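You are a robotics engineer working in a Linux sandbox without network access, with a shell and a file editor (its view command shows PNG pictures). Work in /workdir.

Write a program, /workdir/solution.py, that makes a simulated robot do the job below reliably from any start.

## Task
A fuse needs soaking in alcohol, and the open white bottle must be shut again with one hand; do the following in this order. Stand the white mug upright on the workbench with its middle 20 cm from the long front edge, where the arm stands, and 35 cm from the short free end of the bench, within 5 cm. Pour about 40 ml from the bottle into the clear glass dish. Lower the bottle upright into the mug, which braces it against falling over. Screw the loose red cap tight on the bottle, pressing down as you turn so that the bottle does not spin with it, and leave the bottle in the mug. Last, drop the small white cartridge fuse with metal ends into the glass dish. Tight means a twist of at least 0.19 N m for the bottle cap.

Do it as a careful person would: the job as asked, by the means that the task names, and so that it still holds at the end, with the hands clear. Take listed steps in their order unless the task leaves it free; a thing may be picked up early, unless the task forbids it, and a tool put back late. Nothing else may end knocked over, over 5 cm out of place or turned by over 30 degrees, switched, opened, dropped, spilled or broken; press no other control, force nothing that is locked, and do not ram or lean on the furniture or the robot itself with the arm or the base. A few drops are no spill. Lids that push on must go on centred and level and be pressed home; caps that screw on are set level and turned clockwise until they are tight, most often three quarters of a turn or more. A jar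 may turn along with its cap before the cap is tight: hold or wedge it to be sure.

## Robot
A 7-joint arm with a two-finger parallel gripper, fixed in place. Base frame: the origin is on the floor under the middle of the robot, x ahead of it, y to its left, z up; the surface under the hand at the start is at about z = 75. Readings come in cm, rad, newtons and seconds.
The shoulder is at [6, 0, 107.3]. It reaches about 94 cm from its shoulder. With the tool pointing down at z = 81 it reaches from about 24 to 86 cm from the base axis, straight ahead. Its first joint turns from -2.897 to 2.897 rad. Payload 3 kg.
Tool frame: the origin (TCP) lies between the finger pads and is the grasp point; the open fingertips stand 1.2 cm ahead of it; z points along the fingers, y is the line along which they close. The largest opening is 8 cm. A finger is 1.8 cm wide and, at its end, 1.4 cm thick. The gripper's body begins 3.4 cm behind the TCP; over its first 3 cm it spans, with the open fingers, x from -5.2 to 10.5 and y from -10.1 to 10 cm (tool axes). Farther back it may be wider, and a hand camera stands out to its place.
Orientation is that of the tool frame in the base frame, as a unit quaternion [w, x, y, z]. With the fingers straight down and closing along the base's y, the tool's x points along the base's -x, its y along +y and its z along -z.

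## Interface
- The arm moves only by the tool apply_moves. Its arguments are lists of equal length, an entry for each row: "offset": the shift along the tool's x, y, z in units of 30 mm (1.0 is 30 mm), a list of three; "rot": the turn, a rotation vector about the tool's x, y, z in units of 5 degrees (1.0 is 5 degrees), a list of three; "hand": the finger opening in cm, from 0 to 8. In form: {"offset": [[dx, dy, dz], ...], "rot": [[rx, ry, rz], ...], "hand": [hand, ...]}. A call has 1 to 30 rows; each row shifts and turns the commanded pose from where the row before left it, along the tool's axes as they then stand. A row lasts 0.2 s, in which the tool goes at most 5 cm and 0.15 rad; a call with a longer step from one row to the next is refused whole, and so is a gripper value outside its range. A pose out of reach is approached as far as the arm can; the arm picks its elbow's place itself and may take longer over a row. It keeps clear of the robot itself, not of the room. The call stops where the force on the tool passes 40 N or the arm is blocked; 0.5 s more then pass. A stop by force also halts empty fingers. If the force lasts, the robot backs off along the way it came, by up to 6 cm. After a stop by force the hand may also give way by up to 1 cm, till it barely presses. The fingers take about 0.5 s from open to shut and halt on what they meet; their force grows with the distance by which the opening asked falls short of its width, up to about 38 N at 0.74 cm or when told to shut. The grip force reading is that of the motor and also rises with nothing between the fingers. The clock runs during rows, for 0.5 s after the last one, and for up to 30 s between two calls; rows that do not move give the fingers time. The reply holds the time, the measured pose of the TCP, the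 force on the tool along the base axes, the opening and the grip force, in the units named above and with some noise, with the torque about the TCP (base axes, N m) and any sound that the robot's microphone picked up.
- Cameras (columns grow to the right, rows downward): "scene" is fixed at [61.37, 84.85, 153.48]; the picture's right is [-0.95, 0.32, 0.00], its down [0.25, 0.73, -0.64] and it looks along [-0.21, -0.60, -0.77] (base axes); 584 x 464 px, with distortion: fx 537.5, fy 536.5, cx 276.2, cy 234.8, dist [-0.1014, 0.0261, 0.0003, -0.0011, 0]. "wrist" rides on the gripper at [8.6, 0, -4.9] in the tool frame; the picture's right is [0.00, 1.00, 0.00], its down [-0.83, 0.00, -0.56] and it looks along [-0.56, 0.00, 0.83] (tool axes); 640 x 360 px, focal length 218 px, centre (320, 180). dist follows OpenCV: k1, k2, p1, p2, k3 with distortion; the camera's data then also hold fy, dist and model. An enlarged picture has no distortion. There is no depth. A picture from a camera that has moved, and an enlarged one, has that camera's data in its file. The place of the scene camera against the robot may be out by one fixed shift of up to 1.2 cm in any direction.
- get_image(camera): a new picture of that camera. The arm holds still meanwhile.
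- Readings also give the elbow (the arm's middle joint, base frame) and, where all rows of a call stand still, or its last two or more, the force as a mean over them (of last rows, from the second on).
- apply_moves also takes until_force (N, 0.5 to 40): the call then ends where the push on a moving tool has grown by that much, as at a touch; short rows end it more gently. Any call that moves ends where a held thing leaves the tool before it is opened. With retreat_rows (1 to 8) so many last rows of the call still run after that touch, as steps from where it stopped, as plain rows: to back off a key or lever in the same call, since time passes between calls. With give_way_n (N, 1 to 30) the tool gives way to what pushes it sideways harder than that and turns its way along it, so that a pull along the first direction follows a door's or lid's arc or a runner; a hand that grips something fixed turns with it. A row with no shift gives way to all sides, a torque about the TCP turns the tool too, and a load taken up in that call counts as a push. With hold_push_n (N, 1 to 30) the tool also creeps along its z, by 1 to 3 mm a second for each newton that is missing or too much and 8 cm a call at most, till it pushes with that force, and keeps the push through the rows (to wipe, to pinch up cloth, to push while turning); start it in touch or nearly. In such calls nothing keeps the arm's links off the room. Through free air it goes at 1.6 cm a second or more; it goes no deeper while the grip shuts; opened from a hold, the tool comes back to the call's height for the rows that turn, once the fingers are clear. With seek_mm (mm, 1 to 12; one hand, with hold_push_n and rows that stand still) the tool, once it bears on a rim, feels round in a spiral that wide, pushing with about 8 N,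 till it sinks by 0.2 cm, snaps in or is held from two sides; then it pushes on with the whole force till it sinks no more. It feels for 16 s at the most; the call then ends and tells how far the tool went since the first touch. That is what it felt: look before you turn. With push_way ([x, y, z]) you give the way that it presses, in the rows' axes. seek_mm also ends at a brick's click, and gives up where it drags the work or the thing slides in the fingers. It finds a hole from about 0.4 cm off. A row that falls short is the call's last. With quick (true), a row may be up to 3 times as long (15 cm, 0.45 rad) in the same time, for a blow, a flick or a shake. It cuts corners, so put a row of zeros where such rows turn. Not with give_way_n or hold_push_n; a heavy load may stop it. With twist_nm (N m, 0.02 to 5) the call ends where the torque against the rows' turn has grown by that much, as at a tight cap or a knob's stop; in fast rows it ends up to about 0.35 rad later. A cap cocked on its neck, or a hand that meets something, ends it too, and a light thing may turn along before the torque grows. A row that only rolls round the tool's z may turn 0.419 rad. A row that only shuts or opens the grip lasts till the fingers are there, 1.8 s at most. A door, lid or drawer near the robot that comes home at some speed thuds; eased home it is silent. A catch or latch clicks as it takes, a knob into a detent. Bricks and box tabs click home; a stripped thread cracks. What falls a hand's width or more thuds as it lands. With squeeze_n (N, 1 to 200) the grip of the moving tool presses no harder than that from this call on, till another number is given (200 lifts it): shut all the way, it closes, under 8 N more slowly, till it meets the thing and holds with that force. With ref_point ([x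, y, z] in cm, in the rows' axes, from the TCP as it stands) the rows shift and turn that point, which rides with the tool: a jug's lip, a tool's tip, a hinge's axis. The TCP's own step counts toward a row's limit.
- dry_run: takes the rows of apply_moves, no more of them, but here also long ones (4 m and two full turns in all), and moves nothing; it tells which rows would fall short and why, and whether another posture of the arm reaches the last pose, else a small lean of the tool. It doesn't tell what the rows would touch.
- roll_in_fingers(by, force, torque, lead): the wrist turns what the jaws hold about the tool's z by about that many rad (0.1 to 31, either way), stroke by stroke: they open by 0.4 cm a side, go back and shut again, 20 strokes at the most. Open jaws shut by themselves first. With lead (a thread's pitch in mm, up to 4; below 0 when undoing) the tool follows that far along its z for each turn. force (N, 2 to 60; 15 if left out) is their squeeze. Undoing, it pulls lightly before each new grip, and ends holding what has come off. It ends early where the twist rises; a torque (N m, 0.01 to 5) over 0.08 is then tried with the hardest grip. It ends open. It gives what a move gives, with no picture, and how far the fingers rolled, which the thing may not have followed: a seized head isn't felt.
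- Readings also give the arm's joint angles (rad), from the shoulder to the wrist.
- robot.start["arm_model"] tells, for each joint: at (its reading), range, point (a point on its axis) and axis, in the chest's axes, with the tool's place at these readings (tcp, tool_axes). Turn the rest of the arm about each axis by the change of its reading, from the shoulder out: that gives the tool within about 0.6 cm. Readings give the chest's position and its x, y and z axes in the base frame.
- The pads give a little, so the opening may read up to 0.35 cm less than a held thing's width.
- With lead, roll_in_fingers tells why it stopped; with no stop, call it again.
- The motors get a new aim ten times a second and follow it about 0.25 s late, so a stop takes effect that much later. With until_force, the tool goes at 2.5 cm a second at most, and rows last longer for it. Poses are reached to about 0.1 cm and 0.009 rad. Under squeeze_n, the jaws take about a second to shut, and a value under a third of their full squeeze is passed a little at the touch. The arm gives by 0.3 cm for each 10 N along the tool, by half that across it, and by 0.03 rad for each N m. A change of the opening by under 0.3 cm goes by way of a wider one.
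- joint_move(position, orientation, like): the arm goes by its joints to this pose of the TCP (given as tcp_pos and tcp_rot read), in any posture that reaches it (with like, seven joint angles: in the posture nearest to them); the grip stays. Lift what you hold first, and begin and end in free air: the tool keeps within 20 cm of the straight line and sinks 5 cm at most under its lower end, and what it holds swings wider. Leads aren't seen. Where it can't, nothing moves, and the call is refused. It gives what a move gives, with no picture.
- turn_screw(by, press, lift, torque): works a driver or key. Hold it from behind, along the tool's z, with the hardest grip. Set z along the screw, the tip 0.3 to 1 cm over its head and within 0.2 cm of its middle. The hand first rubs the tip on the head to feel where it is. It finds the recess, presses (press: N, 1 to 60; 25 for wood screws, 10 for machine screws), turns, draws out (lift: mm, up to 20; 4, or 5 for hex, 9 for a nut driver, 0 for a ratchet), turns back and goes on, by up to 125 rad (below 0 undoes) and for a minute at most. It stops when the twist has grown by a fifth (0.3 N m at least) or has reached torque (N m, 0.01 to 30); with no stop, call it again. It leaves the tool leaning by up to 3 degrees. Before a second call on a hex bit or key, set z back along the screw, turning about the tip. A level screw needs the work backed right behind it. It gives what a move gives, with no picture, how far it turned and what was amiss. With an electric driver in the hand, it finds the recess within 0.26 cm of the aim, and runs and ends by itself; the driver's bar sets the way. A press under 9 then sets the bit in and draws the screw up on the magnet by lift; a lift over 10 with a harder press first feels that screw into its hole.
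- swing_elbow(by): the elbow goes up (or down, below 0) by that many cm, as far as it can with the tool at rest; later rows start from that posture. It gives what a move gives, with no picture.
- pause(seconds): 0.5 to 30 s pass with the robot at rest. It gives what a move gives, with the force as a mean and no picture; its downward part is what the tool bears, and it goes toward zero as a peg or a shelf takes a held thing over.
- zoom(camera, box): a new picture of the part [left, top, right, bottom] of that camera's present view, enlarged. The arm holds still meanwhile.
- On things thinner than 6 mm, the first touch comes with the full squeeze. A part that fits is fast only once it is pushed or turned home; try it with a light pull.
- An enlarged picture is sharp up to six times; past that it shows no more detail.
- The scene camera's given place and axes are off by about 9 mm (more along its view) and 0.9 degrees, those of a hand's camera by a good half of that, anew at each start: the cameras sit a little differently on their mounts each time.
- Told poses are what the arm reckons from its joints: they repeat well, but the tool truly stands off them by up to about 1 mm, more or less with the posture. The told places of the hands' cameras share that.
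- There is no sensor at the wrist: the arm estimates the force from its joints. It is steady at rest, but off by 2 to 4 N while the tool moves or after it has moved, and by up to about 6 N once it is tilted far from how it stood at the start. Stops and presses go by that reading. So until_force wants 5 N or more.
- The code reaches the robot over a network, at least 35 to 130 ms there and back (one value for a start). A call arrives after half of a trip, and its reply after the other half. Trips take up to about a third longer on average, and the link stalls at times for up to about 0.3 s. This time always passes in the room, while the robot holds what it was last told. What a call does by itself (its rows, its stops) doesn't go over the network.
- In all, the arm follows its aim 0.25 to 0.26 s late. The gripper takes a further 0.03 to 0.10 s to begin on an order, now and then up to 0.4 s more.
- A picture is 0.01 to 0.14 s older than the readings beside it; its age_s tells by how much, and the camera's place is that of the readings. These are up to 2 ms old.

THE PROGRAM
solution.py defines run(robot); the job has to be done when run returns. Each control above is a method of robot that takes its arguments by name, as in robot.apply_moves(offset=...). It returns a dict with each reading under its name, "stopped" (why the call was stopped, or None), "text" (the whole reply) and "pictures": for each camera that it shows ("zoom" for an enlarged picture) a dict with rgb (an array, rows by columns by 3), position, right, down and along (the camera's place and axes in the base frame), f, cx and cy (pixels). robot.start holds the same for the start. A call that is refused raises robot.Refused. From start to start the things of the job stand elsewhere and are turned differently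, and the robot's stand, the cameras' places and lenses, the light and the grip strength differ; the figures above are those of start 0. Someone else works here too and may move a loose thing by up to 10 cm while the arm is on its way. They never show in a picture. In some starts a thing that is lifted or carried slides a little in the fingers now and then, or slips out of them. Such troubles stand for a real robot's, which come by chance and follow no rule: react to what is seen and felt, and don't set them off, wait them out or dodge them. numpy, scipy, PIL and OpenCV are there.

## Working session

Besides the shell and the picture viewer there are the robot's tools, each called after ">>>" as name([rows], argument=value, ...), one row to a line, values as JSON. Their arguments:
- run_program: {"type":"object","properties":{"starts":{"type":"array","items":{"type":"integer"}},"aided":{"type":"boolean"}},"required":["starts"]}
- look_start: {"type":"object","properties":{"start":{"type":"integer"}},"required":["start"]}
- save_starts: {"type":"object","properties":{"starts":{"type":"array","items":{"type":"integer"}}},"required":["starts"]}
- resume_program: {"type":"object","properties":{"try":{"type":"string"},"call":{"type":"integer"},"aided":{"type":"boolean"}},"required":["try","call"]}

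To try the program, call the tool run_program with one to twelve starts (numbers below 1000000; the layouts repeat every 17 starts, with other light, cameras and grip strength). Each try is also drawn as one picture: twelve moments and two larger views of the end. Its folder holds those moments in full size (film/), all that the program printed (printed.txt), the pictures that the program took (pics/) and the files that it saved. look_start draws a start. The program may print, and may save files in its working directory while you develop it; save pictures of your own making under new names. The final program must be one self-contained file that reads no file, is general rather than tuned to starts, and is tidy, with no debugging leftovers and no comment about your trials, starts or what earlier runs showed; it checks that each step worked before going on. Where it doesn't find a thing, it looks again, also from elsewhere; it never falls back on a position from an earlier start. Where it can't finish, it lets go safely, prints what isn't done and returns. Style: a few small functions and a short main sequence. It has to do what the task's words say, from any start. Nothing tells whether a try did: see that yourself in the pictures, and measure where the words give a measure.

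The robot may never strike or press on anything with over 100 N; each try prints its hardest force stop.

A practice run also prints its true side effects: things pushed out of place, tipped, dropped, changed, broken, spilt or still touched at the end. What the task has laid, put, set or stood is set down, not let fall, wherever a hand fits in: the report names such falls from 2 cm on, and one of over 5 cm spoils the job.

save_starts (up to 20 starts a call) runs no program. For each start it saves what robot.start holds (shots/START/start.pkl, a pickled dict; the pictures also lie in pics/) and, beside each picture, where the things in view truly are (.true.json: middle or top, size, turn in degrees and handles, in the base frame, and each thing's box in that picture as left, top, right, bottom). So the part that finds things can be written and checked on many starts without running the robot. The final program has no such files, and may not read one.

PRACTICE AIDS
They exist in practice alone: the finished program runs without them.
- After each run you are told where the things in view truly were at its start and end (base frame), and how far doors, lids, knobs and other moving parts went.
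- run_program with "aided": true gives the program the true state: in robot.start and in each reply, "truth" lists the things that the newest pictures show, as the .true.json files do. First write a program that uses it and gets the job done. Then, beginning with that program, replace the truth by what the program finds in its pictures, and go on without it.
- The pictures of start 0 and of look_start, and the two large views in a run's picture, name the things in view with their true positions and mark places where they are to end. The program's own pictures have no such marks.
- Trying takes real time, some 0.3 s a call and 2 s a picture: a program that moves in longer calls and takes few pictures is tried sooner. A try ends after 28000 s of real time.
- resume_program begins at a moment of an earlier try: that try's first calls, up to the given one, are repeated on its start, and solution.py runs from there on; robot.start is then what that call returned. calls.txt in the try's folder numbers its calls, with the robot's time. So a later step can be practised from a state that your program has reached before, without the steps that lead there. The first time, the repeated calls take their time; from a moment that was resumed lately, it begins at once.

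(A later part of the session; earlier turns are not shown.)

>>> run_program(starts=[0,13], aided=true)

```text
start 0: the program ran to its end; ended at 652 s after 456 calls; force stops 0; side effects: none; picture: runs/014_start0/film.png
truly, at the start (base frame, cm): mug middle [68.0, 27.9, 79.7], turned -56.0 degrees; workbench top top [80.6, 45.3, 75.0], turned -135.0 degrees; alcohol bottle middle [49.4, 50.3, 80.9], turned -127.0 degrees; glass dish middle [52.3, 31.5, 76.6], turned -153.0 degrees; cartridge fuse middle [31.8, 48.8, 75.3], turned -135.0 degrees; bottle cap middle [43.8, 36.8, 75.7], turned -135.0 degrees
truly, at the end (base frame, cm): mug middle [29.2, 66.6, 79.7], turned -56.0 degrees; workbench top top [80.6, 45.3, 75.0], turned -135.0 degrees; alcohol bottle middle [27.8, 68.1, 81.6], turned -141.0 degrees; glass dish middle [52.3, 31.5, 76.6], turned -153.0 degrees; solder wire dispenser middle [64.6, 46.5, 75.8], turned 47.0 degrees; sensor board middle [70.7, 52.3, 75.6], turned -51.0 degrees; controller board middle [61.5, 61.5, 75.8], turned -38.0 degrees; soldering iron cord middle [85.5, 37.7, 75.7]; fume extractor switch middle [82.5, 59.4, 88.3], turned to -12.0 degrees (shut -12.0, open 12.0); soldering iron middle [86.0, 52.2, 79.4], turned -45.0 degrees
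truly, parts that move: fume extractor switch turns from -12 (shut) to 12 (open) degrees: -12 at the start, -12 to -12 on the way, -12 at the end; extractor rotor turns from 0 (shut) to 360 (open) degrees: 0 at the start, 0 to 0 on the way, 0 at the end
pour: the bottle slid in the fingers
pour: the bottle slid in the fingers
The dish holds about 41 ml.
set_cap: the cap met something on its way down
set_cap: the cap met something on its way down
set_cap: the cap met something on its way down
set_cap: the cap met something on its way down
drop_fuse: the fuse has been moved
All done.

start 13: the program ran to its end; ended at 349 s after 312 calls; force stops 0; side effects: none; picture: runs/014_start13/film.png
truly, at the start (base frame, cm): mug middle [63.8, 27.6, 79.7], turned 106.0 degrees; workbench top top [84.1, 48.8, 75.0], turned -135.0 degrees; alcohol bottle middle [50.4, 50.4, 80.9], turned -26.0 degrees; glass dish middle [58.0, 43.9, 76.6], turned -135.0 degrees; cartridge fuse middle [35.3, 52.3, 75.3], turned -135.0 degrees
truly, at the end (base frame, cm): mug middle [32.0, 70.7, 79.7], turned 107.0 degrees; workbench top top [84.1, 48.8, 75.0], turned -135.0 degrees; alcohol bottle middle [50.3, 50.5, 80.9], turned -24.0 degrees; glass dish middle [58.0, 43.9, 76.6], turned -135.0 degrees; cartridge fuse middle [35.3, 52.3, 75.3], turned -135.0 degrees; bottle cap middle [47.4, 40.3, 75.7], turned -135.0 degrees; controller board middle [65.0, 65.1, 75.8], turned -38.0 degrees; solder wire dispenser middle [68.1, 50.1, 75.8], turned 47.0 degrees; cross screwdriver middle [53.4, 79.6, 76.5], turned -130.0 degrees; sensor board middle [74.2, 55.9, 75.6], turned -51.0 degrees; antistatic brush middle [64.5, 80.1, 75.6], turned -127.0 degrees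; fume extractor switch middle [86.0, 63.0, 88.3], turned to -12.0 degrees (shut -12.0, open 12.0)
truly, parts that move: temperature knob turns from 0 (shut) to 240 (open) degrees: 0 at the start, 0 to 0 on the way, 0 at the end; extractor rotor turns from 0 (shut) to 360 (open) degrees: 0 at the start, 0 to 0 on the way, 0 at the end; fume extractor switch turns from -12 (shut) to 12 (open) degrees: -12 at the start, -12 to -12 on the way, -12 at the end
place_mug: the mug has been moved
place_mug: the mug has been moved
place_mug: the mug has been moved
place_mug: the mug has been moved
pour: the bottle slid in the fingers
pour: the bottle slid in the fingers
pour: the bottle slid in the fingers
pour: the bottle slid in the fingers
pour: the bottle slid in the fingers
pour: the bottle slid in the fingers
Not done: pour, lower_bottle, set_cap, tighten_cap, drop_fuse
```

```bash
cd /workdir; ls runs | tail; cat dev/p1_see.py
```

```text
013_start14
013_start3
013_start4
013_start5
013_start6
013_start7
013_start8
013_start9
014_start0
014_start13
"""Soaks a fuse in alcohol and shuts the bottle again, guided by the wrist camera.

Lengths are in cm and angles in rad. Heights count from the bench top.
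"""
import contextlib
import itertools

import cv2
import numpy as np
from scipy.optimize import least_squares
from scipy.spatial.transform import Rotation

BENCH = 75.0
UP = np.array([0.0, 0.0, 1.0])
RADIUS = {'mug': 3.9, 'bottle': 2.8, 'dish': 4.2, 'cap': 1.65, 'fuse': 1.6}
HEIGHT = {'mug': 9.5, 'bottle': 11.8, 'dish': 3.3, 'cap': 1.5, 'fuse': 0.6}
MUG_FLOOR, DISH_FLOOR, DISH_BORE, SHOULDER = 0.7, 0.4, 3.75, 8.2
SIDE_HEIGHT, SIDE_LEAN = 6.2, np.radians(62)  # the grip round the bottle's body
ML_PER_RAD = 315                              # what the bottle gives for further tilt, once it runs
CAP_GRIP, CAP_ON = 1.45, 11.6                 # the TCP over the cap's foot; that foot on the bottle in the mug


class Setback(Exception):
    """Something went wrong that another attempt may mend."""


def unit(angle):
    return np.stack([np.cos(angle), np.sin(angle), np.zeros_like(angle)], -1)


def bearing(vector):
    return np.arctan2(vector[1], vector[0])


def wrap(angle):
    return (angle + np.pi) % (2 * np.pi) - np.pi


def at(point, height):
    return np.array([point[0], point[1], BENCH + height])


def apart(a, b):
    return np.linalg.norm((a - b)[..., :2], axis=-1)


def ramp(value, low, high):
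    return np.clip((value - low) / (high - low), 0, 1)


# ---------------------------------------------------------------- pictures

class View:
    """A wrist picture; mount is the shift and turn by which its camera is off its told place."""

    def __init__(self, picture, mount):
        axes = np.array([picture['right'], picture['down'], picture['along']]).T
        self.eye = picture['position'] + axes @ mount[:3]
        self.axes = axes @ Rotation.from_rotvec(mount[3:], degrees=True).as_matrix()
        self.rgb, self.focal = picture['rgb'], picture['f']
        self.middle = np.array([picture['cx'], picture['cy']]) - 0.5

    def pixels(self, points):
        local = (points - self.eye) @ self.axes
        return self.middle + self.focal * local[..., :2] / np.maximum(local[..., 2:], 0.01)

    def shows(self, points):
        """Whether the points lie in the part of the picture above the fingers."""
        pixels = self.pixels(points)
        return ((pixels > 2) & (pixels < (self.rgb.shape[1] - 3, 225))).all(-1)

    def on_bench(self, pixels):
        rays = np.c_[(pixels - self.middle) / self.focal, np.ones(len(pixels))] @ self.axes.T
        return self.eye + rays * (BENCH - self.eye[2]) / rays[:, 2:]


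class Patch:
    """What a view shows at a grid of points: log brightness, blueness and redness."""

    def __init__(self, view, points):
        pixels = np.clip(view.pixels(points), -9, 9999).astype(np.float32)
        inside = (pixels > 1) & (pixels < np.array(view.rgb.shape[1::-1]) - 2)
        self.seen = inside.all(-1).astype(np.float32)
        self.step = apart(points[0, 0], points[0, 1])
        self.log = np.log(20 + cv2.remap(view.rgb.astype(np.float32), pixels, None, cv2.INTER_LINEAR,
                                         borderMode=cv2.BORDER_REPLICATE))
        self.light = self.log.mean(-1)
        self.blue = self.log[..., 2] - self.log[..., 0]
        self.red = self.log[..., 0] - self.log[..., 1]

    def ring(self, inner, outer):
        span = int(outer / self.step) + 2
        y, x = np.mgrid[-span:span + 1, -span:span + 1] * self.step
        weight = ramp(np.minimum(np.hypot(x, y) - inner, outer - np.hypot(x, y)), -self.step, 0)
        return weight / weight.sum(), np.arctan2(y, x)

    def gather(self, values, kernel):
        return cv2.filter2D((values * self.seen).astype(np.float32), -1, kernel)

    def mean(self, values, inner, outer):
        """The mean of the values over a ring about each point."""
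        weight, _ = self.ring(inner, outer)
        return self.gather(values, weight) / np.maximum(self.gather(1, weight), 0.3)

    def roundness(self, inner, outer, faint=0.03):
        """How far, up to 1, the edges in a ring about each point run round that point."""
        dy, dx = np.gradient(cv2.GaussianBlur(self.log, None, 0.7), axis=(0, 1))
        xx, yy, xy = (dx * dx).mean(-1), (dy * dy).mean(-1), (dx * dy).mean(-1)
        strength = xx + yy + faint ** 2
        weight, angle = self.ring(inner, outer)
        agreement = (self.gather((xx - yy) / strength, weight * np.cos(2 * angle))
                     + self.gather(2 * xy / strength, weight * np.sin(2 * angle)))
        return agreement / np.maximum(self.gather(1, weight), 0.7)


def grid(centre, half, step):
    ticks = np.arange(-int(half / step), int(half / step) + 1) * step
    return centre + np.stack([*np.meshgrid(ticks, ticks), np.zeros((len(ticks),) * 2)], -1)


def mug_look(patch):
    """A grey rim round a darker hollow."""
    hollow = patch.mean(patch.light, 3.65, 3.7) - patch.mean(patch.light, 2, 3.1)
    grey = patch.mean(ramp(patch.blue, -0.24, -0.1), 2.5, 3.7)
    return patch.roundness(3.45, 3.9, 0.02) * ramp(hollow, 0, 0.1) * grey


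def bottle_look(patch):
    """A small white rim round a dark mouth."""
    hollow = patch.mean(patch.light, 1.15, 1.15) - patch.mean(patch.light, 0, 0.8)
    white = patch.mean(ramp(patch.blue, -0.24, -0.1) * (patch.light > np.log(80)), 1.15, 1.15)
    return patch.roundness(1, 1) * ramp(hollow, 0, 0.15) * white


def shoulder_look(patch):
    """The outline of the bottle's body."""
    return patch.roundness(2.75, 2.85)


def dish_look(patch):
    """A thin dark ring with little inside it."""
    width = np.ones((int(0.3 / patch.step) * 2 + 1,) * 2)
    line = ramp(cv2.morphologyEx(patch.light, cv2.MORPH_BLACKHAT, width), 0, 0.2)
    return patch.roundness(3.9, 4.2) * ramp(patch.mean(line, 4, 4.1) - patch.mean(line, 0, 3.4), 0, 0.5)


def cap_look(patch):
    """A red disc with no red round it."""
    red = ramp(patch.red, 0.35, 0.6)
    return patch.mean(red, 0, 1.65) - 2 * patch.mean(red, 2.8, 3.3)


def bar_scores(patch):
    """For each of 24 directions, how much a short light bar is bluer than all round it."""
    blue, light = (cv2.GaussianBlur(values, None, 0.12 / patch.step) for values in (patch.blue, patch.light))
    for angle in np.arange(24) * np.pi / 24:
        def shifted(values, along, across):
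            x, y, _ = (along * unit(angle) + across * unit(angle + np.pi / 2)) / patch.step
            return cv2.warpAffine(values, np.float32([[1, 0, -x], [0, 1, -y]]), values.shape[::-1],
                                  borderMode=cv2.BORDER_REPLICATE)
        contrast = [shifted(blue, x, 0) - np.maximum(shifted(blue, x, -0.75), shifted(blue, x, 0.75))
                    for x in (-1.2, -0.4, 0.4, 1.2)]
        contrast += [shifted(blue, 1.25 * end, 0) - shifted(blue, 2.2 * end, 0) for end in (-1, 1)]
        least = np.min(contrast, 0)
        white = ramp(light - np.maximum(shifted(light, 0, -0.75), shifted(light, 0, 0.75)), -0.45, -0.2)
        yield np.minimum(least + np.mean(contrast, 0), 6 * least) * white * patch.seen


def fuse_look(patch):
    return np.max(list(bar_scores(patch)), 0)


# The score of each thing, the height where it shows, the grid step and the least score that counts.
LOOKS = {'mug': (mug_look, 9.4, 0.15, 0.55), 'bottle': (bottle_look, 11.8, 0.08, 0.75),
         'dish': (dish_look, 3.2, 0.11, 0.4), 'cap': (cap_look, 0.8, 0.1, 0.65),
         'fuse': (fuse_look, 0.35, 0.1, 0.35), 'shoulder': (shoulder_look, SHOULDER, 0.08, 0.3)}


def sightings(view, name, near, reach, lift=0.0, allowed=None):
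    """The likeliest places of a thing, best first, each with its score over the least that counts."""
    look, height, step, least = LOOKS[name]
    points = grid(at(near, height + lift), reach + 4.5, step)
    score = look(Patch(view, points)) * (apart(points, near) < reach) / least
    if allowed:
        score *= allowed(points)
    while score.max() > 0:
        around = apart(points, points.reshape(-1, 3)[score.argmax()])
        weight = np.maximum(score - 0.85 * score.max(), 0) * (around < 0.8)
        yield at(np.average(points, (0, 1), np.repeat(weight[..., None], 3, -1)), 0), score.max()
        score[around < 2.5] = 0


def sighting(view, name, near, reach, lift=0.0):
    return next(sightings(view, name, near, reach, lift), (near, 0.0))


def fuse_direction(view, fuse):
    patch = Patch(view, grid(at(fuse, 0.35), 2.6, 0.1))
    return np.argmax([score[23:30, 23:30].max() for score in bar_scores(patch)]) * np.pi / 24


def handle_direction(view, mug):
    """The direction in which a narrow grey arc stands out from the mug."""
    angles = np.radians(np.arange(0, 360, 4))
    arc = np.concatenate([mug + out * unit(angles)[None] + up * UP
                          for out, up in ((5, 7.8), (5.8, 7.6), (6.6, 7), (7.2, 6), (7.2, 4.8), (6.8, 3.5))])
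    middle, left, right = (np.minimum(Patch(view, arc + side * unit(angles + np.pi / 2)).blue, 0)
                           for side in (0, -1.4, 1.4))
    return angles[(middle - np.maximum(left, right) + (middle - np.minimum(left, right)) / 4).sum(0).argmax()]


def millilitres(view, dish):
    """What the dish holds, by the height of the liquid's dark edge on the far wall."""
    angles = bearing(dish - view.eye) + np.linspace(-1, 1, 41)
    heights = np.arange(0.2, 2.8, 0.02)
    wall = Patch(view, dish + DISH_BORE * unit(angles) + heights[:, None, None] * UP).log[..., 0]
    edge = np.median(np.gradient(cv2.GaussianBlur(wall, None, 1.5), axis=0), 1)
    if edge.max() < 0.015:
        return 0.0
    return max(np.pi * DISH_BORE ** 2 * (heights[edge.argmax()] - DISH_FLOOR), 1.0)


def is_wood(patch):
    return (patch.blue < -0.05) & (patch.light > np.log(120))


def wood_marks(view):
    """The places and descriptors of distinct marks in the grain of the bench."""
    points = grid(view.on_bench(view.middle[None] - [0, 50])[0], 45, 0.15)
    patch = Patch(view, points)
    detail = np.clip(128 + 900 * (patch.light - cv2.GaussianBlur(patch.light, None, 6)), 0, 255)
    mask = cv2.erode(np.uint8(is_wood(patch) & view.shows(points)), np.ones((5, 5)))
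    keys, descriptors = cv2.SIFT_create(1500).detectAndCompute(np.uint8(detail), mask)
    return points[0, 0] + 0.15 * np.array([(*key.pt, 0) for key in keys]).reshape(-1, 3), descriptors


def calibrate(pictures):
    """The camera mount under which each mark on the bench falls on one place in all pictures."""
    mount, pairs = np.zeros(6), []
    views = [View(picture, mount) for picture in pictures]
    marks = [(index, *wood_marks(view)) for index, view in enumerate(views)]
    for (i, here, these), (j, there, those) in itertools.combinations([m for m in marks if len(m[1])], 2):
        close = np.uint8(apart(here[:, None], there) < 3.5)
        matches = [(best[0].queryIdx, best[0].trainIdx) for best in cv2.BFMatcher().knnMatch(these, those, 2, close)
                   if len(best) == 2 and best[0].distance < 0.7 * best[1].distance]
        if matches:
            first, second = np.transpose(matches)
            pairs.append((i, views[i].pixels(here[first]), j, views[j].pixels(there[second])))
    if sum(len(pair[1]) for pair in pairs) < 100:
        raise Setback('too few marks on the bench to set the camera right')

    def misfit(mount):
        views = [View(picture, mount) for picture in pictures]
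        return np.concatenate([(views[i].on_bench(a) - views[j].on_bench(b))[:, :2].ravel() for i, a, j, b in pairs])

    for scale in (0.6, 0.2, 0.07):
        mount = least_squares(misfit, mount, loss='cauchy', f_scale=scale).x
    return mount


class Bench:
    """The front edge and the free end of the bench, found where the wood gives way to the floor."""

    def __init__(self, views):
        self.views = views
        rays = BENCH * UP + np.arange(25, 100, 0.25)[:, None, None] * unit(np.radians(np.arange(360)))
        wood, bare = self.cover(rays)
        edge = np.array([rays[row, ray] for ray, row in enumerate(wood.argmax(0)) if row > 12 and bare[row - 12, ray]])
        if len(edge) < 20:
            raise Setback('the front edge of the bench is not in sight')
        lines = [(angle, front) for angle in np.radians(np.arange(0, 360, 0.25))
                 for front in np.percentile(edge @ unit(angle), (25, 50, 75)) if front > 0]
        angle, self.front = max(lines, key=lambda line: np.exp(-(edge @ unit(line[0]) - line[1]) ** 2).sum())
        self.inward, self.along = unit(angle), unit(angle + np.pi / 2)

    def cover(self, points):
        """Which of the points show wood, and which are in sight and don't."""
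        wood = np.any([view.shows(points) & is_wood(Patch(view, points)) for view in self.views], 0)
        return wood, ~wood & np.any([view.shows(points) for view in self.views], 0)

    def point(self, along, depth):
        return BENCH * UP + np.multiply.outer(along, self.along) + np.multiply.outer(self.front + depth, self.inward)

    def depth(self, points):
        return points @ self.inward - self.front

    def free_end(self):
        """How far along the front edge the nearer open end lies."""
        ends = []
        for alongs in (np.arange(0, 130, 0.25), -np.arange(0, 130, 0.25)):
            wood, bare = (cells.mean(0) for cells in self.cover(self.point(*np.meshgrid(alongs, np.arange(2, 16)))))
            ends += [alongs[i] for i in np.flatnonzero(wood > 0.3 * (wood + bare))[-1:] if bare[i:i + 40].sum() > 20]
        if not ends:
            raise Setback('the free end of the bench is not in sight')
        return min(ends, key=abs)
```

```bash
cd /workdir; cat dev/p2_do.py; cat dev/wrap.py; cat dev/build.sh
```

```text
# ---------------------------------------------------------------- the arm

def facing(yaw, lean=0.0):
    """The tool's axes with the camera looking toward yaw and the fingers leant back from straight down."""
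    return Rotation.from_euler('ZY', [yaw, np.pi + lean]).as_matrix()


def wrist_yaw(point, yaw):
    """The same yaw, counted within the turn that the wrist has at that point."""
    return bearing(point) + 0.8 + wrap(yaw - bearing(point) - 0.8)


def spare_reach(point, axes):
    wrist = point - 20.7 * axes[:, 2] - (6, 0, 107.3)
    return 71 - np.hypot(wrist @ axes[:, 2], np.linalg.norm(np.cross(wrist, axes[:, 2])) - 8.8)


def block(*spans):
    return np.stack(np.meshgrid(*(np.linspace(low, high, int((high - low) / 1.5) + 2) for low, high in spans)),
                    -1).reshape(-1, 3)


def hand_points(opening):
    """Points that fill the gripper, its camera and the wrist, in the tool frame."""
    finger = block((-1, 1), (opening / 2, opening / 2 + 2), (-3.4, 1.2))
    return np.vstack([block((-3.2, 3.2), (-10.3, 10.3), (-10, -3.4)), block((-5.2, 11), (-2.8, 2.8), (-10, -3.4)),
                      block((-5, 5), (-5, 5), (-26, -10)), finger, finger * (1, -1, 1)])


class Arm:
    """Moves the tool and keeps track of its pose and of what it holds."""

    def __init__(self, robot):
        self.robot, self.opening, self.last_opening = robot, 8.0, 8.0
        self.load, self.held_width, self.taken_at = None, 0.0, None
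        self.note(robot.start)

    def note(self, reply):
        self.pos = np.array(reply['tcp_pos'], float)
        self.height = self.pos[2] - BENCH
        self.axes = Rotation.from_quat(np.roll(reply['tcp_rot'], -1)).as_matrix()
        self.yaw = wrist_yaw(self.pos, bearing(self.axes[:, 1]) - np.pi / 2)
        self.lean = np.arctan2(-self.axes[:, 2] @ unit(self.yaw), -self.axes[2, 2])
        self.gap, self.twist = reply['finger_gap'], reply['wrist_torque'][2]
        if self.gap < self.held_width - 0.25:
            self.held_width = 0.0
            raise Setback('it slipped in the fingers')
        return reply.get('stopped')

    def rows(self, shifts, turns, **options):
        """Runs rows given in cm and rad along the tool's axes; tells why they stopped, if they did."""
        return self.note(self.robot.apply_moves(offset=(np.array(shifts) / 3).tolist(),
                                                rot=(np.degrees(turns) / 5).tolist(),
                                                hand=[self.opening] * len(shifts), **options))

    def roll(self, angle, count, **options):
        return self.rows(np.zeros((count, 3)), [(0, 0, angle / count)] * count, **options)

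    def follow(self, poses, **options):
        for first in range(0, len(poses), 30):
            legs = list(itertools.pairwise([(self.pos, self.axes)] + poses[first:first + 30]))
            stopped = self.rows([axes.T @ (to - start) for (start, axes), (to, _) in legs],
                                [Rotation.from_matrix(axes.T @ to).as_rotvec() for (_, axes), (_, to) in legs],
                                **options)
            if stopped:
                return stopped
        return None

    def line(self, point, yaw=None, lean=None, step=2.5):
        """The poses of a straight way from here to the point."""
        turn = 0 if yaw is None else wrist_yaw(point, yaw) - self.yaw
        tip = 0 if lean is None else lean - self.lean
        count = int(max(np.linalg.norm(point - self.pos) / step, np.hypot(turn, tip) / 0.13)) + 1
        return [(self.pos + part * (point - self.pos), facing(self.yaw + part * turn, self.lean + part * tip))
                for part in np.arange(1, count + 1) / count]

    def move(self, point, yaw=None, lean=None, step=2.5, **options):
        stopped = self.follow(self.line(point, yaw, lean, step), **options)
        if stopped or np.linalg.norm(self.pos - point) > 0.8:
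            raise Setback(f'the arm did not get there: {stopped or "out of reach"}')

    def travel(self, point, yaw, lean=0.0):
        """Goes high over the bench to a pose, with the elbow up."""
        if self.height < 22:
            self.follow(self.line(at(self.pos, 23)))
        posture = [bearing(point), 0.4, 0, 1.8, 0, 1.0, bearing(point) - wrist_yaw(point, yaw)]
        turn = np.roll(Rotation.from_matrix(facing(yaw, lean)).as_quat(), 1)
        try:
            self.note(self.robot.joint_move(position=point.tolist(), orientation=turn.tolist(), like=posture))
        except self.robot.Refused:
            self.move(point, yaw, lean)

    def shut(self, width, squeeze=200):
        self.opening = 0.0
        self.roll(0, 1, squeeze_n=squeeze)
        if abs(self.gap - width) > 0.35:
            raise Setback(f'the fingers shut to {self.gap} cm instead of {width}')

    def open(self):
        self.opening, self.load, self.held_width = self.last_opening, None, 0.0
        self.roll(0, 1)

    def lower(self, height, slack):
        """Goes down till the load is borne; tells whether that is at most slack above the given height."""
        for _ in range(2):
            self.follow(self.line(at(self.pos, height - 0.8), step=0.35), until_force=6)
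            if self.height < height + slack:
                return True
        return False


# ---------------------------------------------------------------- the things on the bench

class Scene:
    """The bench, and the things on it as they were last seen."""

    def __init__(self, arm):
        self.arm, self.mount, self.bench, self.goal = arm, np.zeros(6), None, None
        self.spots, self.lift, self.handle = {}, dict.fromkeys(RADIUS, 0.0), None
        self.last_tilt, self.last_poured = np.radians(66), 0.0

    def picture(self):
        return self.arm.robot.get_image(camera='wrist')['pictures']['wrist']

    def view(self):
        return View(self.picture(), self.mount)

    def close_up(self, view, name, spot):
        centre = at(spot, LOOKS[name][1] + self.lift[name])
        size = np.array(view.rgb.shape[1::-1])
        share = 2 * (RADIUS[name] + 2.5) * view.focal / ((centre - view.eye) @ view.axes[:, 2]) / size[1]
        half = size / 2 * np.clip(share, 1 / 6, 1)
        middle = np.clip(view.pixels(centre), half, size - half)
        box = np.r_[middle - half, middle + half].tolist()
        return View(self.arm.robot.zoom(camera='wrist', box=box)['pictures']['zoom'], self.mount)

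    def look_down(self, place):
        """Takes the camera high over a place and returns its picture."""
        self.arm.travel(at(min(np.hypot(*place[:2]), 66) * unit(bearing(place)), 34), bearing(place), 0.17)
        return self.picture()

    def pick_out(self, view, name):
        """Tries where the thing last stood, then the likeliest places in the view, each in a close-up."""
        lift = self.lift[name]
        guesses = sightings(view, name, at(self.arm.pos, 0), 35, lift, lambda p: abs(self.bench.depth(p) - 20) < 21)
        known = [self.spots[name]] if name in self.spots else []
        for guess in itertools.chain(known, (spot for spot, score in itertools.islice(guesses, 3) if score > 0.3)):
            if view.shows(at(guess, HEIGHT[name] + lift)):
                close = self.close_up(view, name, guess)
                spot, score = sighting(close, name, guess, 1.5, lift)
                if score >= 1:
                    self.spots[name] = spot
                    return close
        return None

    def find(self, wanted, *others):
        """Finds a thing and, as far as they show, others; returns the close-up of the first."""
        found, names = {}, (wanted, *others)
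        places = [(name, self.spots[name]) for name in names if name in self.spots]
        places += [(None, self.bench.point(along, 14)) for along in (0, 28, -25, 50, -48)]
        for name, place in places:
            if name not in found:
                view = View(self.look_down(place), self.mount)
                found.update({each: close for each in names
                              if each not in found and (close := self.pick_out(view, each))})
            if len(found) == len(names):
                break
        if wanted not in found:
            raise Setback(f'the {wanted} is not to be seen')
        return found[wanted]

    def check(self, view, name, within, least):
        """Where the view shows the thing, provided that it still stands as it did."""
        spot, score = sighting(view, name, self.spots[name], 2, self.lift[name])
        if score < least or apart(spot, self.spots[name]) > within:
            raise Setback(f'the {name} has been moved')
        return spot

    def drums(self, name):
        """Upright cylinders (foot, radius, height) that hold the thing."""
        drums = [(self.spots[name] + self.lift[name] * UP, RADIUS[name], HEIGHT[name])]
        if name == 'mug' and self.handle is not None:
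            drums.append((self.spots[name] + 5.7 * unit(self.handle), 2.0, 8.7))
        return drums

    def points(self, name):
        return np.vstack([foot + radius * unit(np.arange(12) * np.pi / 6) + up * UP
                          for foot, radius, height in self.drums(name) for up in np.linspace(0, height, 4)])

    def gap(self, points, *skip):
        """How far the points keep from the other things and from the gear at the back of the bench."""
        gaps = [np.maximum(apart(points, foot) - radius, points[..., 2] - foot[2] - height)
                for name in self.spots if name not in skip for foot, radius, height in self.drums(name)]
        return np.min(gaps + [np.maximum(44 - self.bench.depth(points), points[..., 2] - BENCH - 22)])

    def room(self, poses, opening, *skip):
        """The least clearance and spare reach of the hand over the poses, counted up to 2 cm."""
        hand = hand_points(opening)
        return min(2, *(min(self.gap(point + hand @ axes.T, *skip), spare_reach(point, axes)) for point, axes in poses))


# ---------------------------------------------------------------- handling

def close_in(arm, scene, name, hold, yaw, lean, opening):
    """Brings the open fingers round a thing, looking again and again in case it is moved meanwhile."""
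    back = -facing(yaw, lean)[:, 2]
    arm.opening = arm.last_opening = opening
    above = at(scene.spots[name] + hold + 7 * back, 23)
    arm.travel(above, yaw)
    arm.move(above, yaw, lean)
    for distance in (7, 4, 2, 0):
        arm.move(scene.spots[name] + hold + distance * back, yaw, lean, step=1.0, until_force=9)
        view = scene.view()
        if distance == 7:
            scene.spots[name] = scene.check(scene.close_up(view, name, scene.spots[name]), name, 1.5, 0.9)
        else:
            scene.check(view, name, 0.7, 0.6)


def pick_up(arm, scene, name, hold, yaw, opening, width, lean=0.0, squeeze=200):
    """Takes hold of a thing with the TCP at hold from its foot."""
    close_in(arm, scene, name, hold, yaw, lean, opening)
    arm.shut(width, squeeze)
    arm.load, arm.held_width, arm.taken_at = name, arm.gap, (arm.pos, yaw, lean)
    arm.load_points = (scene.points(name) - arm.pos) @ arm.axes


def carry(arm, scene, to, yaw=None, lean=None, least=0.0):
    """Takes the load across to above a point, no higher than the things on the way call for."""
    body = np.vstack([hand_points(arm.gap), arm.load_points])
    swept = np.vstack([at(point, 0) + body @ axes.T for point, axes in arm.line(to, yaw, lean)])
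    heights = max(arm.taken_at[0][2] - BENCH + 2.5, arm.height, least) + np.arange(14)
    height = next((height for height in heights if scene.gap(swept + height * UP, arm.load) > 1.3), heights[-1])
    arm.move(at(arm.pos, height), step=1.5)
    arm.move(at(to, height), yaw, lean, step=2.0)


def back_off(arm):
    arm.open()
    arm.follow(arm.line(arm.pos - 7 * arm.axes[:, 2]))


def put_down(arm, scene, spot, height, slack=1.8):
    """Lowers the load until it stands at the spot, with the TCP at about that height, and lets go."""
    if not arm.lower(height, slack):
        raise Setback(f'the {arm.load} met something on its way down')
    scene.spots[arm.load] = at(spot, 0)
    back_off(arm)


def let_go(arm, scene):
    """Puts whatever is still held back where it was taken, and takes the hand clear."""
    if arm.load and arm.gap > 0.25:
        point, yaw, lean = arm.taken_at
        with contextlib.suppress(Setback):
            carry(arm, scene, point, yaw, lean)
        with contextlib.suppress(Setback):
            arm.lower(point[2] - BENCH, 1.8)
    back_off(arm)


def top_yaw(scene, name, height, opening, yaws):
    """The roomiest of the yaws for taking a thing from above."""
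    point = at(scene.spots[name], height)
    return max(yaws, key=lambda yaw: scene.room([(point, facing(yaw))], opening, name)
               - 0.3 * abs(wrap(yaw - bearing(point) - 0.4)))


def take_by_neck(arm, scene):
    yaw = top_yaw(scene, 'bottle', 11.5, 5, bearing(scene.spots['bottle']) + np.arange(-1.2, 1.9, 0.3))
    pick_up(arm, scene, 'bottle', 11.5 * UP, yaw, opening=5, width=2.55)


# ---------------------------------------------------------------- the steps

def survey(arm, scene):
    """Sets the camera right and finds the bench, the mug's goal and the things."""
    pictures = [arm.robot.start['pictures']['wrist']]
    for turn in (0.4, 1.2, -0.4, -1.2):
        pictures.append(scene.look_down(50 * unit(turn)))
        with contextlib.suppress(Setback):
            bench = Bench([View(picture, scene.mount) for picture in pictures])
            break
    else:
        raise Setback('the bench is not in sight')
    for along, depth, height, turn in ((-36, 2, 36, 0), (36, 2, 36, 0), (12, 12, 24, -1.0), (8, 12, 24, 1.9)):
        arm.travel(at(bench.point(along, depth), height), bearing(bench.inward) + turn, 0.17)
        pictures.append(scene.picture())
    scene.mount = calibrate(pictures)
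    scene.bench = Bench([View(picture, scene.mount) for picture in pictures])
    end = scene.bench.free_end()
    scene.goal = scene.bench.point(end - 35 * np.sign(end), 20)
    scene.find(*RADIUS)


def place_mug(arm, scene):
    """Pinches the mug's rim, away from the handle, and stands the mug at its goal."""
    close = scene.find('mug')
    mug = scene.spots['mug']
    scene.handle = handle_direction(close, mug)
    middle = scene.goal - unit(scene.handle)
    if apart(mug, middle) < 2.8:
        return
    goal = max((middle + far * unit(angle) for far in (0, 1, 2) for angle in np.arange(8) * np.pi / 4),
               key=lambda goal: min(scene.gap(scene.points('mug') + goal - mug, 'mug'), 2) - 0.4 * apart(goal, middle))

    def merit(pinch):
        side, yaw = pinch
        poses = [(at(spot + 3.65 * unit(side), height), facing(yaw)) for spot in (mug, goal) for height in (7.8, 23)]
        return (scene.room(poses, 3.5, 'mug') - 6 * max(0, np.cos(side - scene.handle) - 0.3)
                - 0.4 * abs(wrap(yaw - bearing(mug) - 0.6)))

    side, yaw = max(((side, side + quarter) for side in np.arange(24) * np.pi / 12
                     for quarter in (-np.pi / 2, np.pi / 2)), key=merit)
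    pick_up(arm, scene, 'mug', 3.65 * unit(side) + 7.8 * UP, yaw, opening=3.5, width=0.55)
    carry(arm, scene, goal + 3.65 * unit(side))
    put_down(arm, scene, goal, 7.8)
    scene.check(scene.view(), 'mug', 1.0, 1)


def roomiest_heading(scene, point, poses, opening, *skip):
    """The room and the heading, across the arm's reach, for the poses that a heading calls for."""
    def room(across):
        return scene.room(poses(bearing(point) - across), opening, *skip)

    across = max(np.radians(np.arange(50, 101, 5)), key=lambda across: room(across) - abs(across - 1.25))
    return room(across), bearing(point) - across


def side_approach(scene, bottle):
    def poses(heading):
        axes = facing(heading + np.pi, SIDE_LEAN)
        return [(at(bottle, SIDE_HEIGHT) - distance * axes[:, 2], axes) for distance in (0, 3.5, 7)]

    return roomiest_heading(scene, bottle, poses, 8, 'bottle')


def take_from_side(arm, scene):
    """Takes the bottle round its body, after shifting it by the neck if it stands too tight for that."""
    bottle = scene.spots['bottle']
    if side_approach(scene, bottle)[0] < 1:
        spots = (bottle + far * unit(angle) for far in range(4, 33, 4) for angle in np.arange(16) * np.pi / 8)
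        free = next((spot for spot in spots if 8 < scene.bench.depth(spot) < 26 and scene.gap(spot, 'bottle') > 5.5
                     and side_approach(scene, spot)[0] > 1.7), None)
        if free is None:
            raise Setback('there is no room to take the bottle from the side')
        take_by_neck(arm, scene)
        carry(arm, scene, free)
        put_down(arm, scene, free, 11.5)
    heading = side_approach(scene, scene.spots['bottle'])[1]
    pick_up(arm, scene, 'bottle', SIDE_HEIGHT * UP - 0.3 * unit(heading), heading + np.pi, 8, 5.5, SIDE_LEAN)


def pouring_pose(dish, heading, tilt):
    """The tool's pose that holds the bottle so far tilted, clear of the dish and at last with its lip over it."""
    axes = facing(heading + np.pi, SIDE_LEAN - tilt)
    lip = at(dish - (0.8 + 14 * max(0, 0.75 - tilt)) * unit(heading),
             max(2.6 + 11.8 * np.cos(tilt), 4.6 + 3.8 * np.cos(tilt)) + 1.6 * np.sin(tilt))
    return lip - axes @ facing(np.pi, SIDE_LEAN).T @ (1.5, 0, HEIGHT['bottle'] - SIDE_HEIGHT), axes


def seat(arm, view):
    """Where the mouth and the body of the upright bottle show in the hand."""
    return np.array([(sighting(view, part, arm.pos, 1.6, arm.height - SIDE_HEIGHT)[0] - arm.pos) @ unit(arm.yaw)
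                     for part in ('bottle', 'shoulder')])


def tip(arm, scene, heading, tilt):
    """Tilts the bottle over the dish, lets it run and rights it again."""
    def sweep(to, step):
        start = SIDE_LEAN - arm.lean
        tilts = np.linspace(start, to, int(abs(to - start) / np.radians(step)) + 2)[1:]
        return arm.follow([pouring_pose(scene.spots['dish'], heading, each) for each in tilts])

    try:
        if sweep(np.radians(58), 4):
            raise Setback('the bottle met something')
        scene.check(scene.view(), 'dish', 0.8, 0.7)
        sweep(tilt - 0.04, 1.5)
        sweep(tilt, 0.5)
        arm.note(arm.robot.pause(seconds=4))
    finally:
        sweep(0, 3.5)


def pour(arm, scene):
    """Pours in small helpings, reading the level in the dish after each."""
    scene.find('bottle', 'dish', 'mug', 'cap')
    take_from_side(arm, scene)
    seated, tilt = seat(arm, scene.view()), scene.last_tilt
    dish = scene.spots['dish']
    heading = roomiest_heading(scene, dish, lambda heading: [pouring_pose(dish, heading, each) for each in (0, 0.7, 1.5)],
                               5.5, 'bottle')[1]
    beside = pouring_pose(dish, heading, 0)[0]
    carry(arm, scene, beside, heading + np.pi, SIDE_LEAN)
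    scene.check(scene.view(), 'dish', 1.5, 0.6)
    arm.move(beside, until_force=9)
    for _ in range(8):
        view = scene.view()
        close = scene.close_up(view, 'dish', scene.spots['dish'])
        scene.spots['dish'] = scene.check(close, 'dish', 1.5, 0.6)
        poured = millilitres(close, scene.spots['dish'])
        if poured >= 37:
            break
        if abs(seat(arm, view) - seated).max() > 0.2:
            raise Setback('the bottle slid in the fingers')
        scene.last_tilt, scene.last_poured = tilt, poured
        tilt += min(((35 if poured < 25 else 41) - poured) / ML_PER_RAD, np.radians(6))
        tip(arm, scene, heading, tilt)
    else:
        raise Setback('the dish does not fill')
    print(f'The dish holds about {poured:.0f} ml.')
    let_go(arm, scene)


def lower_bottle(arm, scene):
    """Takes the bottle by its neck and lowers it into the mug."""
    place_mug(arm, scene)
    scene.find('bottle')
    if apart(scene.spots['bottle'], scene.spots['mug']) > 1.5:
        take_by_neck(arm, scene)
        carry(arm, scene, scene.spots['mug'], least=11.5 + HEIGHT['mug'] + 1.8)
        scene.check(scene.view(), 'mug', 0.6, 0.4)
        put_down(arm, scene, scene.spots['mug'], 11.5 + MUG_FLOOR)
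    scene.lift['bottle'] = MUG_FLOOR


def set_cap(arm, scene):
    """Sets the cap level on the bottle's neck."""
    scene.find('bottle')
    scene.find('cap', 'dish')
    yaw = top_yaw(scene, 'cap', CAP_GRIP, 5.2, bearing(scene.spots['cap']) + np.arange(-1.5, 3.2, 0.26))
    pick_up(arm, scene, 'cap', CAP_GRIP * UP, yaw, opening=5.2, width=3.25)
    carry(arm, scene, scene.spots['bottle'], bearing(scene.spots['bottle']) + 0.4, least=CAP_ON + CAP_GRIP + 7)
    mouth = scene.check(scene.close_up(scene.view(), 'bottle', scene.spots['bottle']), 'bottle', 1.5, 1)
    arm.move(at(mouth, CAP_ON + CAP_GRIP + 2.5))
    arm.move(at(mouth, CAP_ON + CAP_GRIP + 2))
    put_down(arm, scene, mouth, CAP_ON + CAP_GRIP, slack=0.65)
    scene.lift['cap'] = CAP_ON


def press_and_turn(arm, push, strokes, enough=np.inf):
    """Turns the cap clockwise under a push, until the twist is enough; returns the twist after each stroke."""
    twists, floor = [], arm.height - 0.9
    arm.shut(3.25)
    try:
        arm.roll(0, 8, hold_push_n=push)
        for stroke in np.radians(strokes):
            if arm.roll(stroke, int(stroke / 0.06) + 2, hold_push_n=push) or arm.height < floor:
                raise Setback('the fingers lost their hold on the cap')
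            twists.append(arm.twist)
            if len(twists) > 4 and np.mean(twists[-4:]) > enough:
                break
    finally:
        arm.roll(0, 6, hold_push_n=2)
        arm.open()
    return twists


def tighten_cap(arm, scene):
    """Runs the cap down its thread, then turns it on under a hard push until the twist has risen."""
    scene.find('cap')
    yaw = bearing(scene.spots['cap']) + 2.4
    close_in(arm, scene, 'cap', (CAP_ON + CAP_GRIP) * UP, yaw, 0.0, 5.2)
    loose = np.median(press_and_turn(arm, 15, [20] * 10))
    for strokes in ([58] + [4] * 12, [8] * 20, [8] * 20):
        arm.move(at(scene.spots['cap'], CAP_ON + CAP_GRIP - 0.25), yaw)
        if np.mean(press_and_turn(arm, 30, strokes, loose + 0.1)[-4:]) > loose + 0.1:
            back_off(arm)
            return
    raise Setback('the cap does not get tight')


def drop_fuse(arm, scene):
    """Takes the fuse across its length and lets it go low over the dish."""
    close = scene.find('fuse', 'dish')
    if apart(scene.spots['fuse'], scene.spots['dish']) > DISH_BORE:
        along = fuse_direction(close, scene.spots['fuse'])
        yaw = top_yaw(scene, 'fuse', 1.35, 2.4, (along, along + np.pi))
        pick_up(arm, scene, 'fuse', 1.35 * UP, yaw, opening=2.4, width=0.58, squeeze=15)
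        carry(arm, scene, scene.spots['dish'], least=10)
        dish = scene.check(scene.view(), 'dish', 1.5, 0.7)
        arm.move(at(dish, 3.2), step=1.0, until_force=9)
        scene.spots['fuse'] = dish
        back_off(arm)
        scene.check(scene.close_up(scene.view(), 'fuse', dish), 'fuse', 2, 0.8)


def attempt(step, arm, scene):
    for _ in range(6):
        try:
            step(arm, scene)
            return True
        except (Setback, arm.robot.Refused) as trouble:
            print(f'{step.__name__}: {trouble}')
            let_go(arm, scene)
    return False


def run(robot):
    arm = Arm(robot)
    scene = Scene(arm)
    steps = [survey, place_mug, pour, lower_bottle, set_cap, tighten_cap, drop_fuse]
    while steps and attempt(steps[0], arm, scene):
        steps.pop(0)
    arm.follow(arm.line(at(arm.pos, max(arm.height, 25))))
    print('Not done: ' + ', '.join(step.__name__ for step in steps) if steps else 'All done.')


# ---- dev wrapper
import pickle as _pk, traceback as _tb, copy as _cp, time as _tm, sys as _sys
_run=run; _SAVE=[]; _LOG=[]; _T={}; _ST={}
_N={'mug':'mug','bottle':'alcohol bottle','dish':'glass dish','cap':'bottle cap','fuse':'cartridge fuse'}
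def _true(n):
    t=_T.get(_N.get(n))
    if t is None: return None
    p=np.array(t['centre'],float)
    return p-1.9*unit(np.radians(t['yaw'])) if n=='mug' else p
def _log(*a): _LOG.append(' '.join(str(x) for x in a))
def _stack():
    f=_sys._getframe(2); o=[]
    while f and f.f_code.co_name!='attempt': o.append(f.f_code.co_name); f=f.f_back
    return '/'.join(x for x in o[::-1] if x not in('rows','follow','call','<dictcomp>','picture'))
class _Proxy:
    def __init__(s,r): s._r=r; s.start=r.start; s.Refused=r.Refused; s.n=0; s.last=r.start; s._see(r.start); _SAVE.append(dict(tag='start',pic=r.start['pictures'].get('wrist'),T=_cp.deepcopy(_T)))
    def _see(s,rep):
        for t in rep.get('truth',[]): _T[t['name']]=t
    def __getattr__(s,k):
        def call(**kw):
            rep=getattr(s._r,k)(**kw); s.n+=1; s._see(rep); tag=_stack()
            if k in('get_image','zoom'):
                _SAVE.append(dict(tag=tag,n=s.n,pic=rep['pictures']['zoom' if k=='zoom' else 'wrist'],p=np.array(s.last['tcp_pos']),q=s.last['tcp_rot'],T=_cp.deepcopy(_T)))
            else:
                s.last=rep
                _log('#%d'%s.n,tag,rep['t'],rep['tcp_pos'],'F',rep['force'],'tz',rep['wrist_torque'][2],'gap',rep['finger_gap'],rep['grasp_force'],'q',rep['joint angles'],(rep['stopped'] or '')[:70],[l for l in rep['text'].split('\n') if 'sound' in l or 'heard' in l] or '','|',{n:(*_T[N]['centre'],_T[N]['yaw'],_T[N]['tilt']) for n,N in _N.items() if N in _T})
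            return rep
        return call
_sighting=sighting; _ml=millilitres; _cal=calibrate; _hd=handle_direction; _seat=seat; _pt=press_and_turn; _tip=tip
def sighting(view,name,near,reach,lift=0.):
    t0=_tm.process_time(); r=_sighting(view,name,near,reach,lift); t=_true(name)
    _log('SEE',_stack(),name,'score %.2f'%r[1],'moved %.2f'%apart(r[0],near),'err',None if t is None else np.round((r[0]-t)[:2],2),'%.1fs'%(_tm.process_time()-t0)); return r
def millilitres(v,d): r=_ml(v,d); _log('ML %.1f'%r); return r
def calibrate(p): t0=_tm.process_time(); r=_cal(p); _ST['mount']=r; _log('MOUNT',np.round(r,2),'%.1fs'%(_tm.process_time()-t0)); return r
def handle_direction(v,m): r=_hd(v,m); _log('HANDLE %.0f'%np.degrees(r),_T.get('mug',{}).get('yaw')); return r
def seat(a,v): r=_seat(a,v); _log('SEAT',np.round(r,2)); return r
def tip(a,s,h,t): _log('TIP %.1f across %.0f'%(np.degrees(t),np.degrees(bearing(s.spots['dish'])-h))); return _tip(a,s,h,t)
def press_and_turn(*a): r=_pt(*a); _log('TWISTS',' '.join('%d'%round(100*x) for x in r)); return r
def run(robot):
    import builtins
    globals()['print']=lambda *a:(_log('PRINT',*a),builtins.print(*a))
    p=_Proxy(robot)
    try: _run(p)
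    except Exception: print(_tb.format_exc()[-900:])
    _pk.dump(dict(pics=_SAVE,mount=_ST.get('mount')),open('data.pkl','wb')); open('log.txt','w').write('\n'.join(_LOG)+'\n')
cd /workdir/dev; cat p1_see.py p2_do.py > final.py; if [ "$1" = dev ]; then cat final.py wrap.py > ../solution.py; else cp final.py ../solution.py; fi; python3 -c "import final"; wc -l ../solution.py
```

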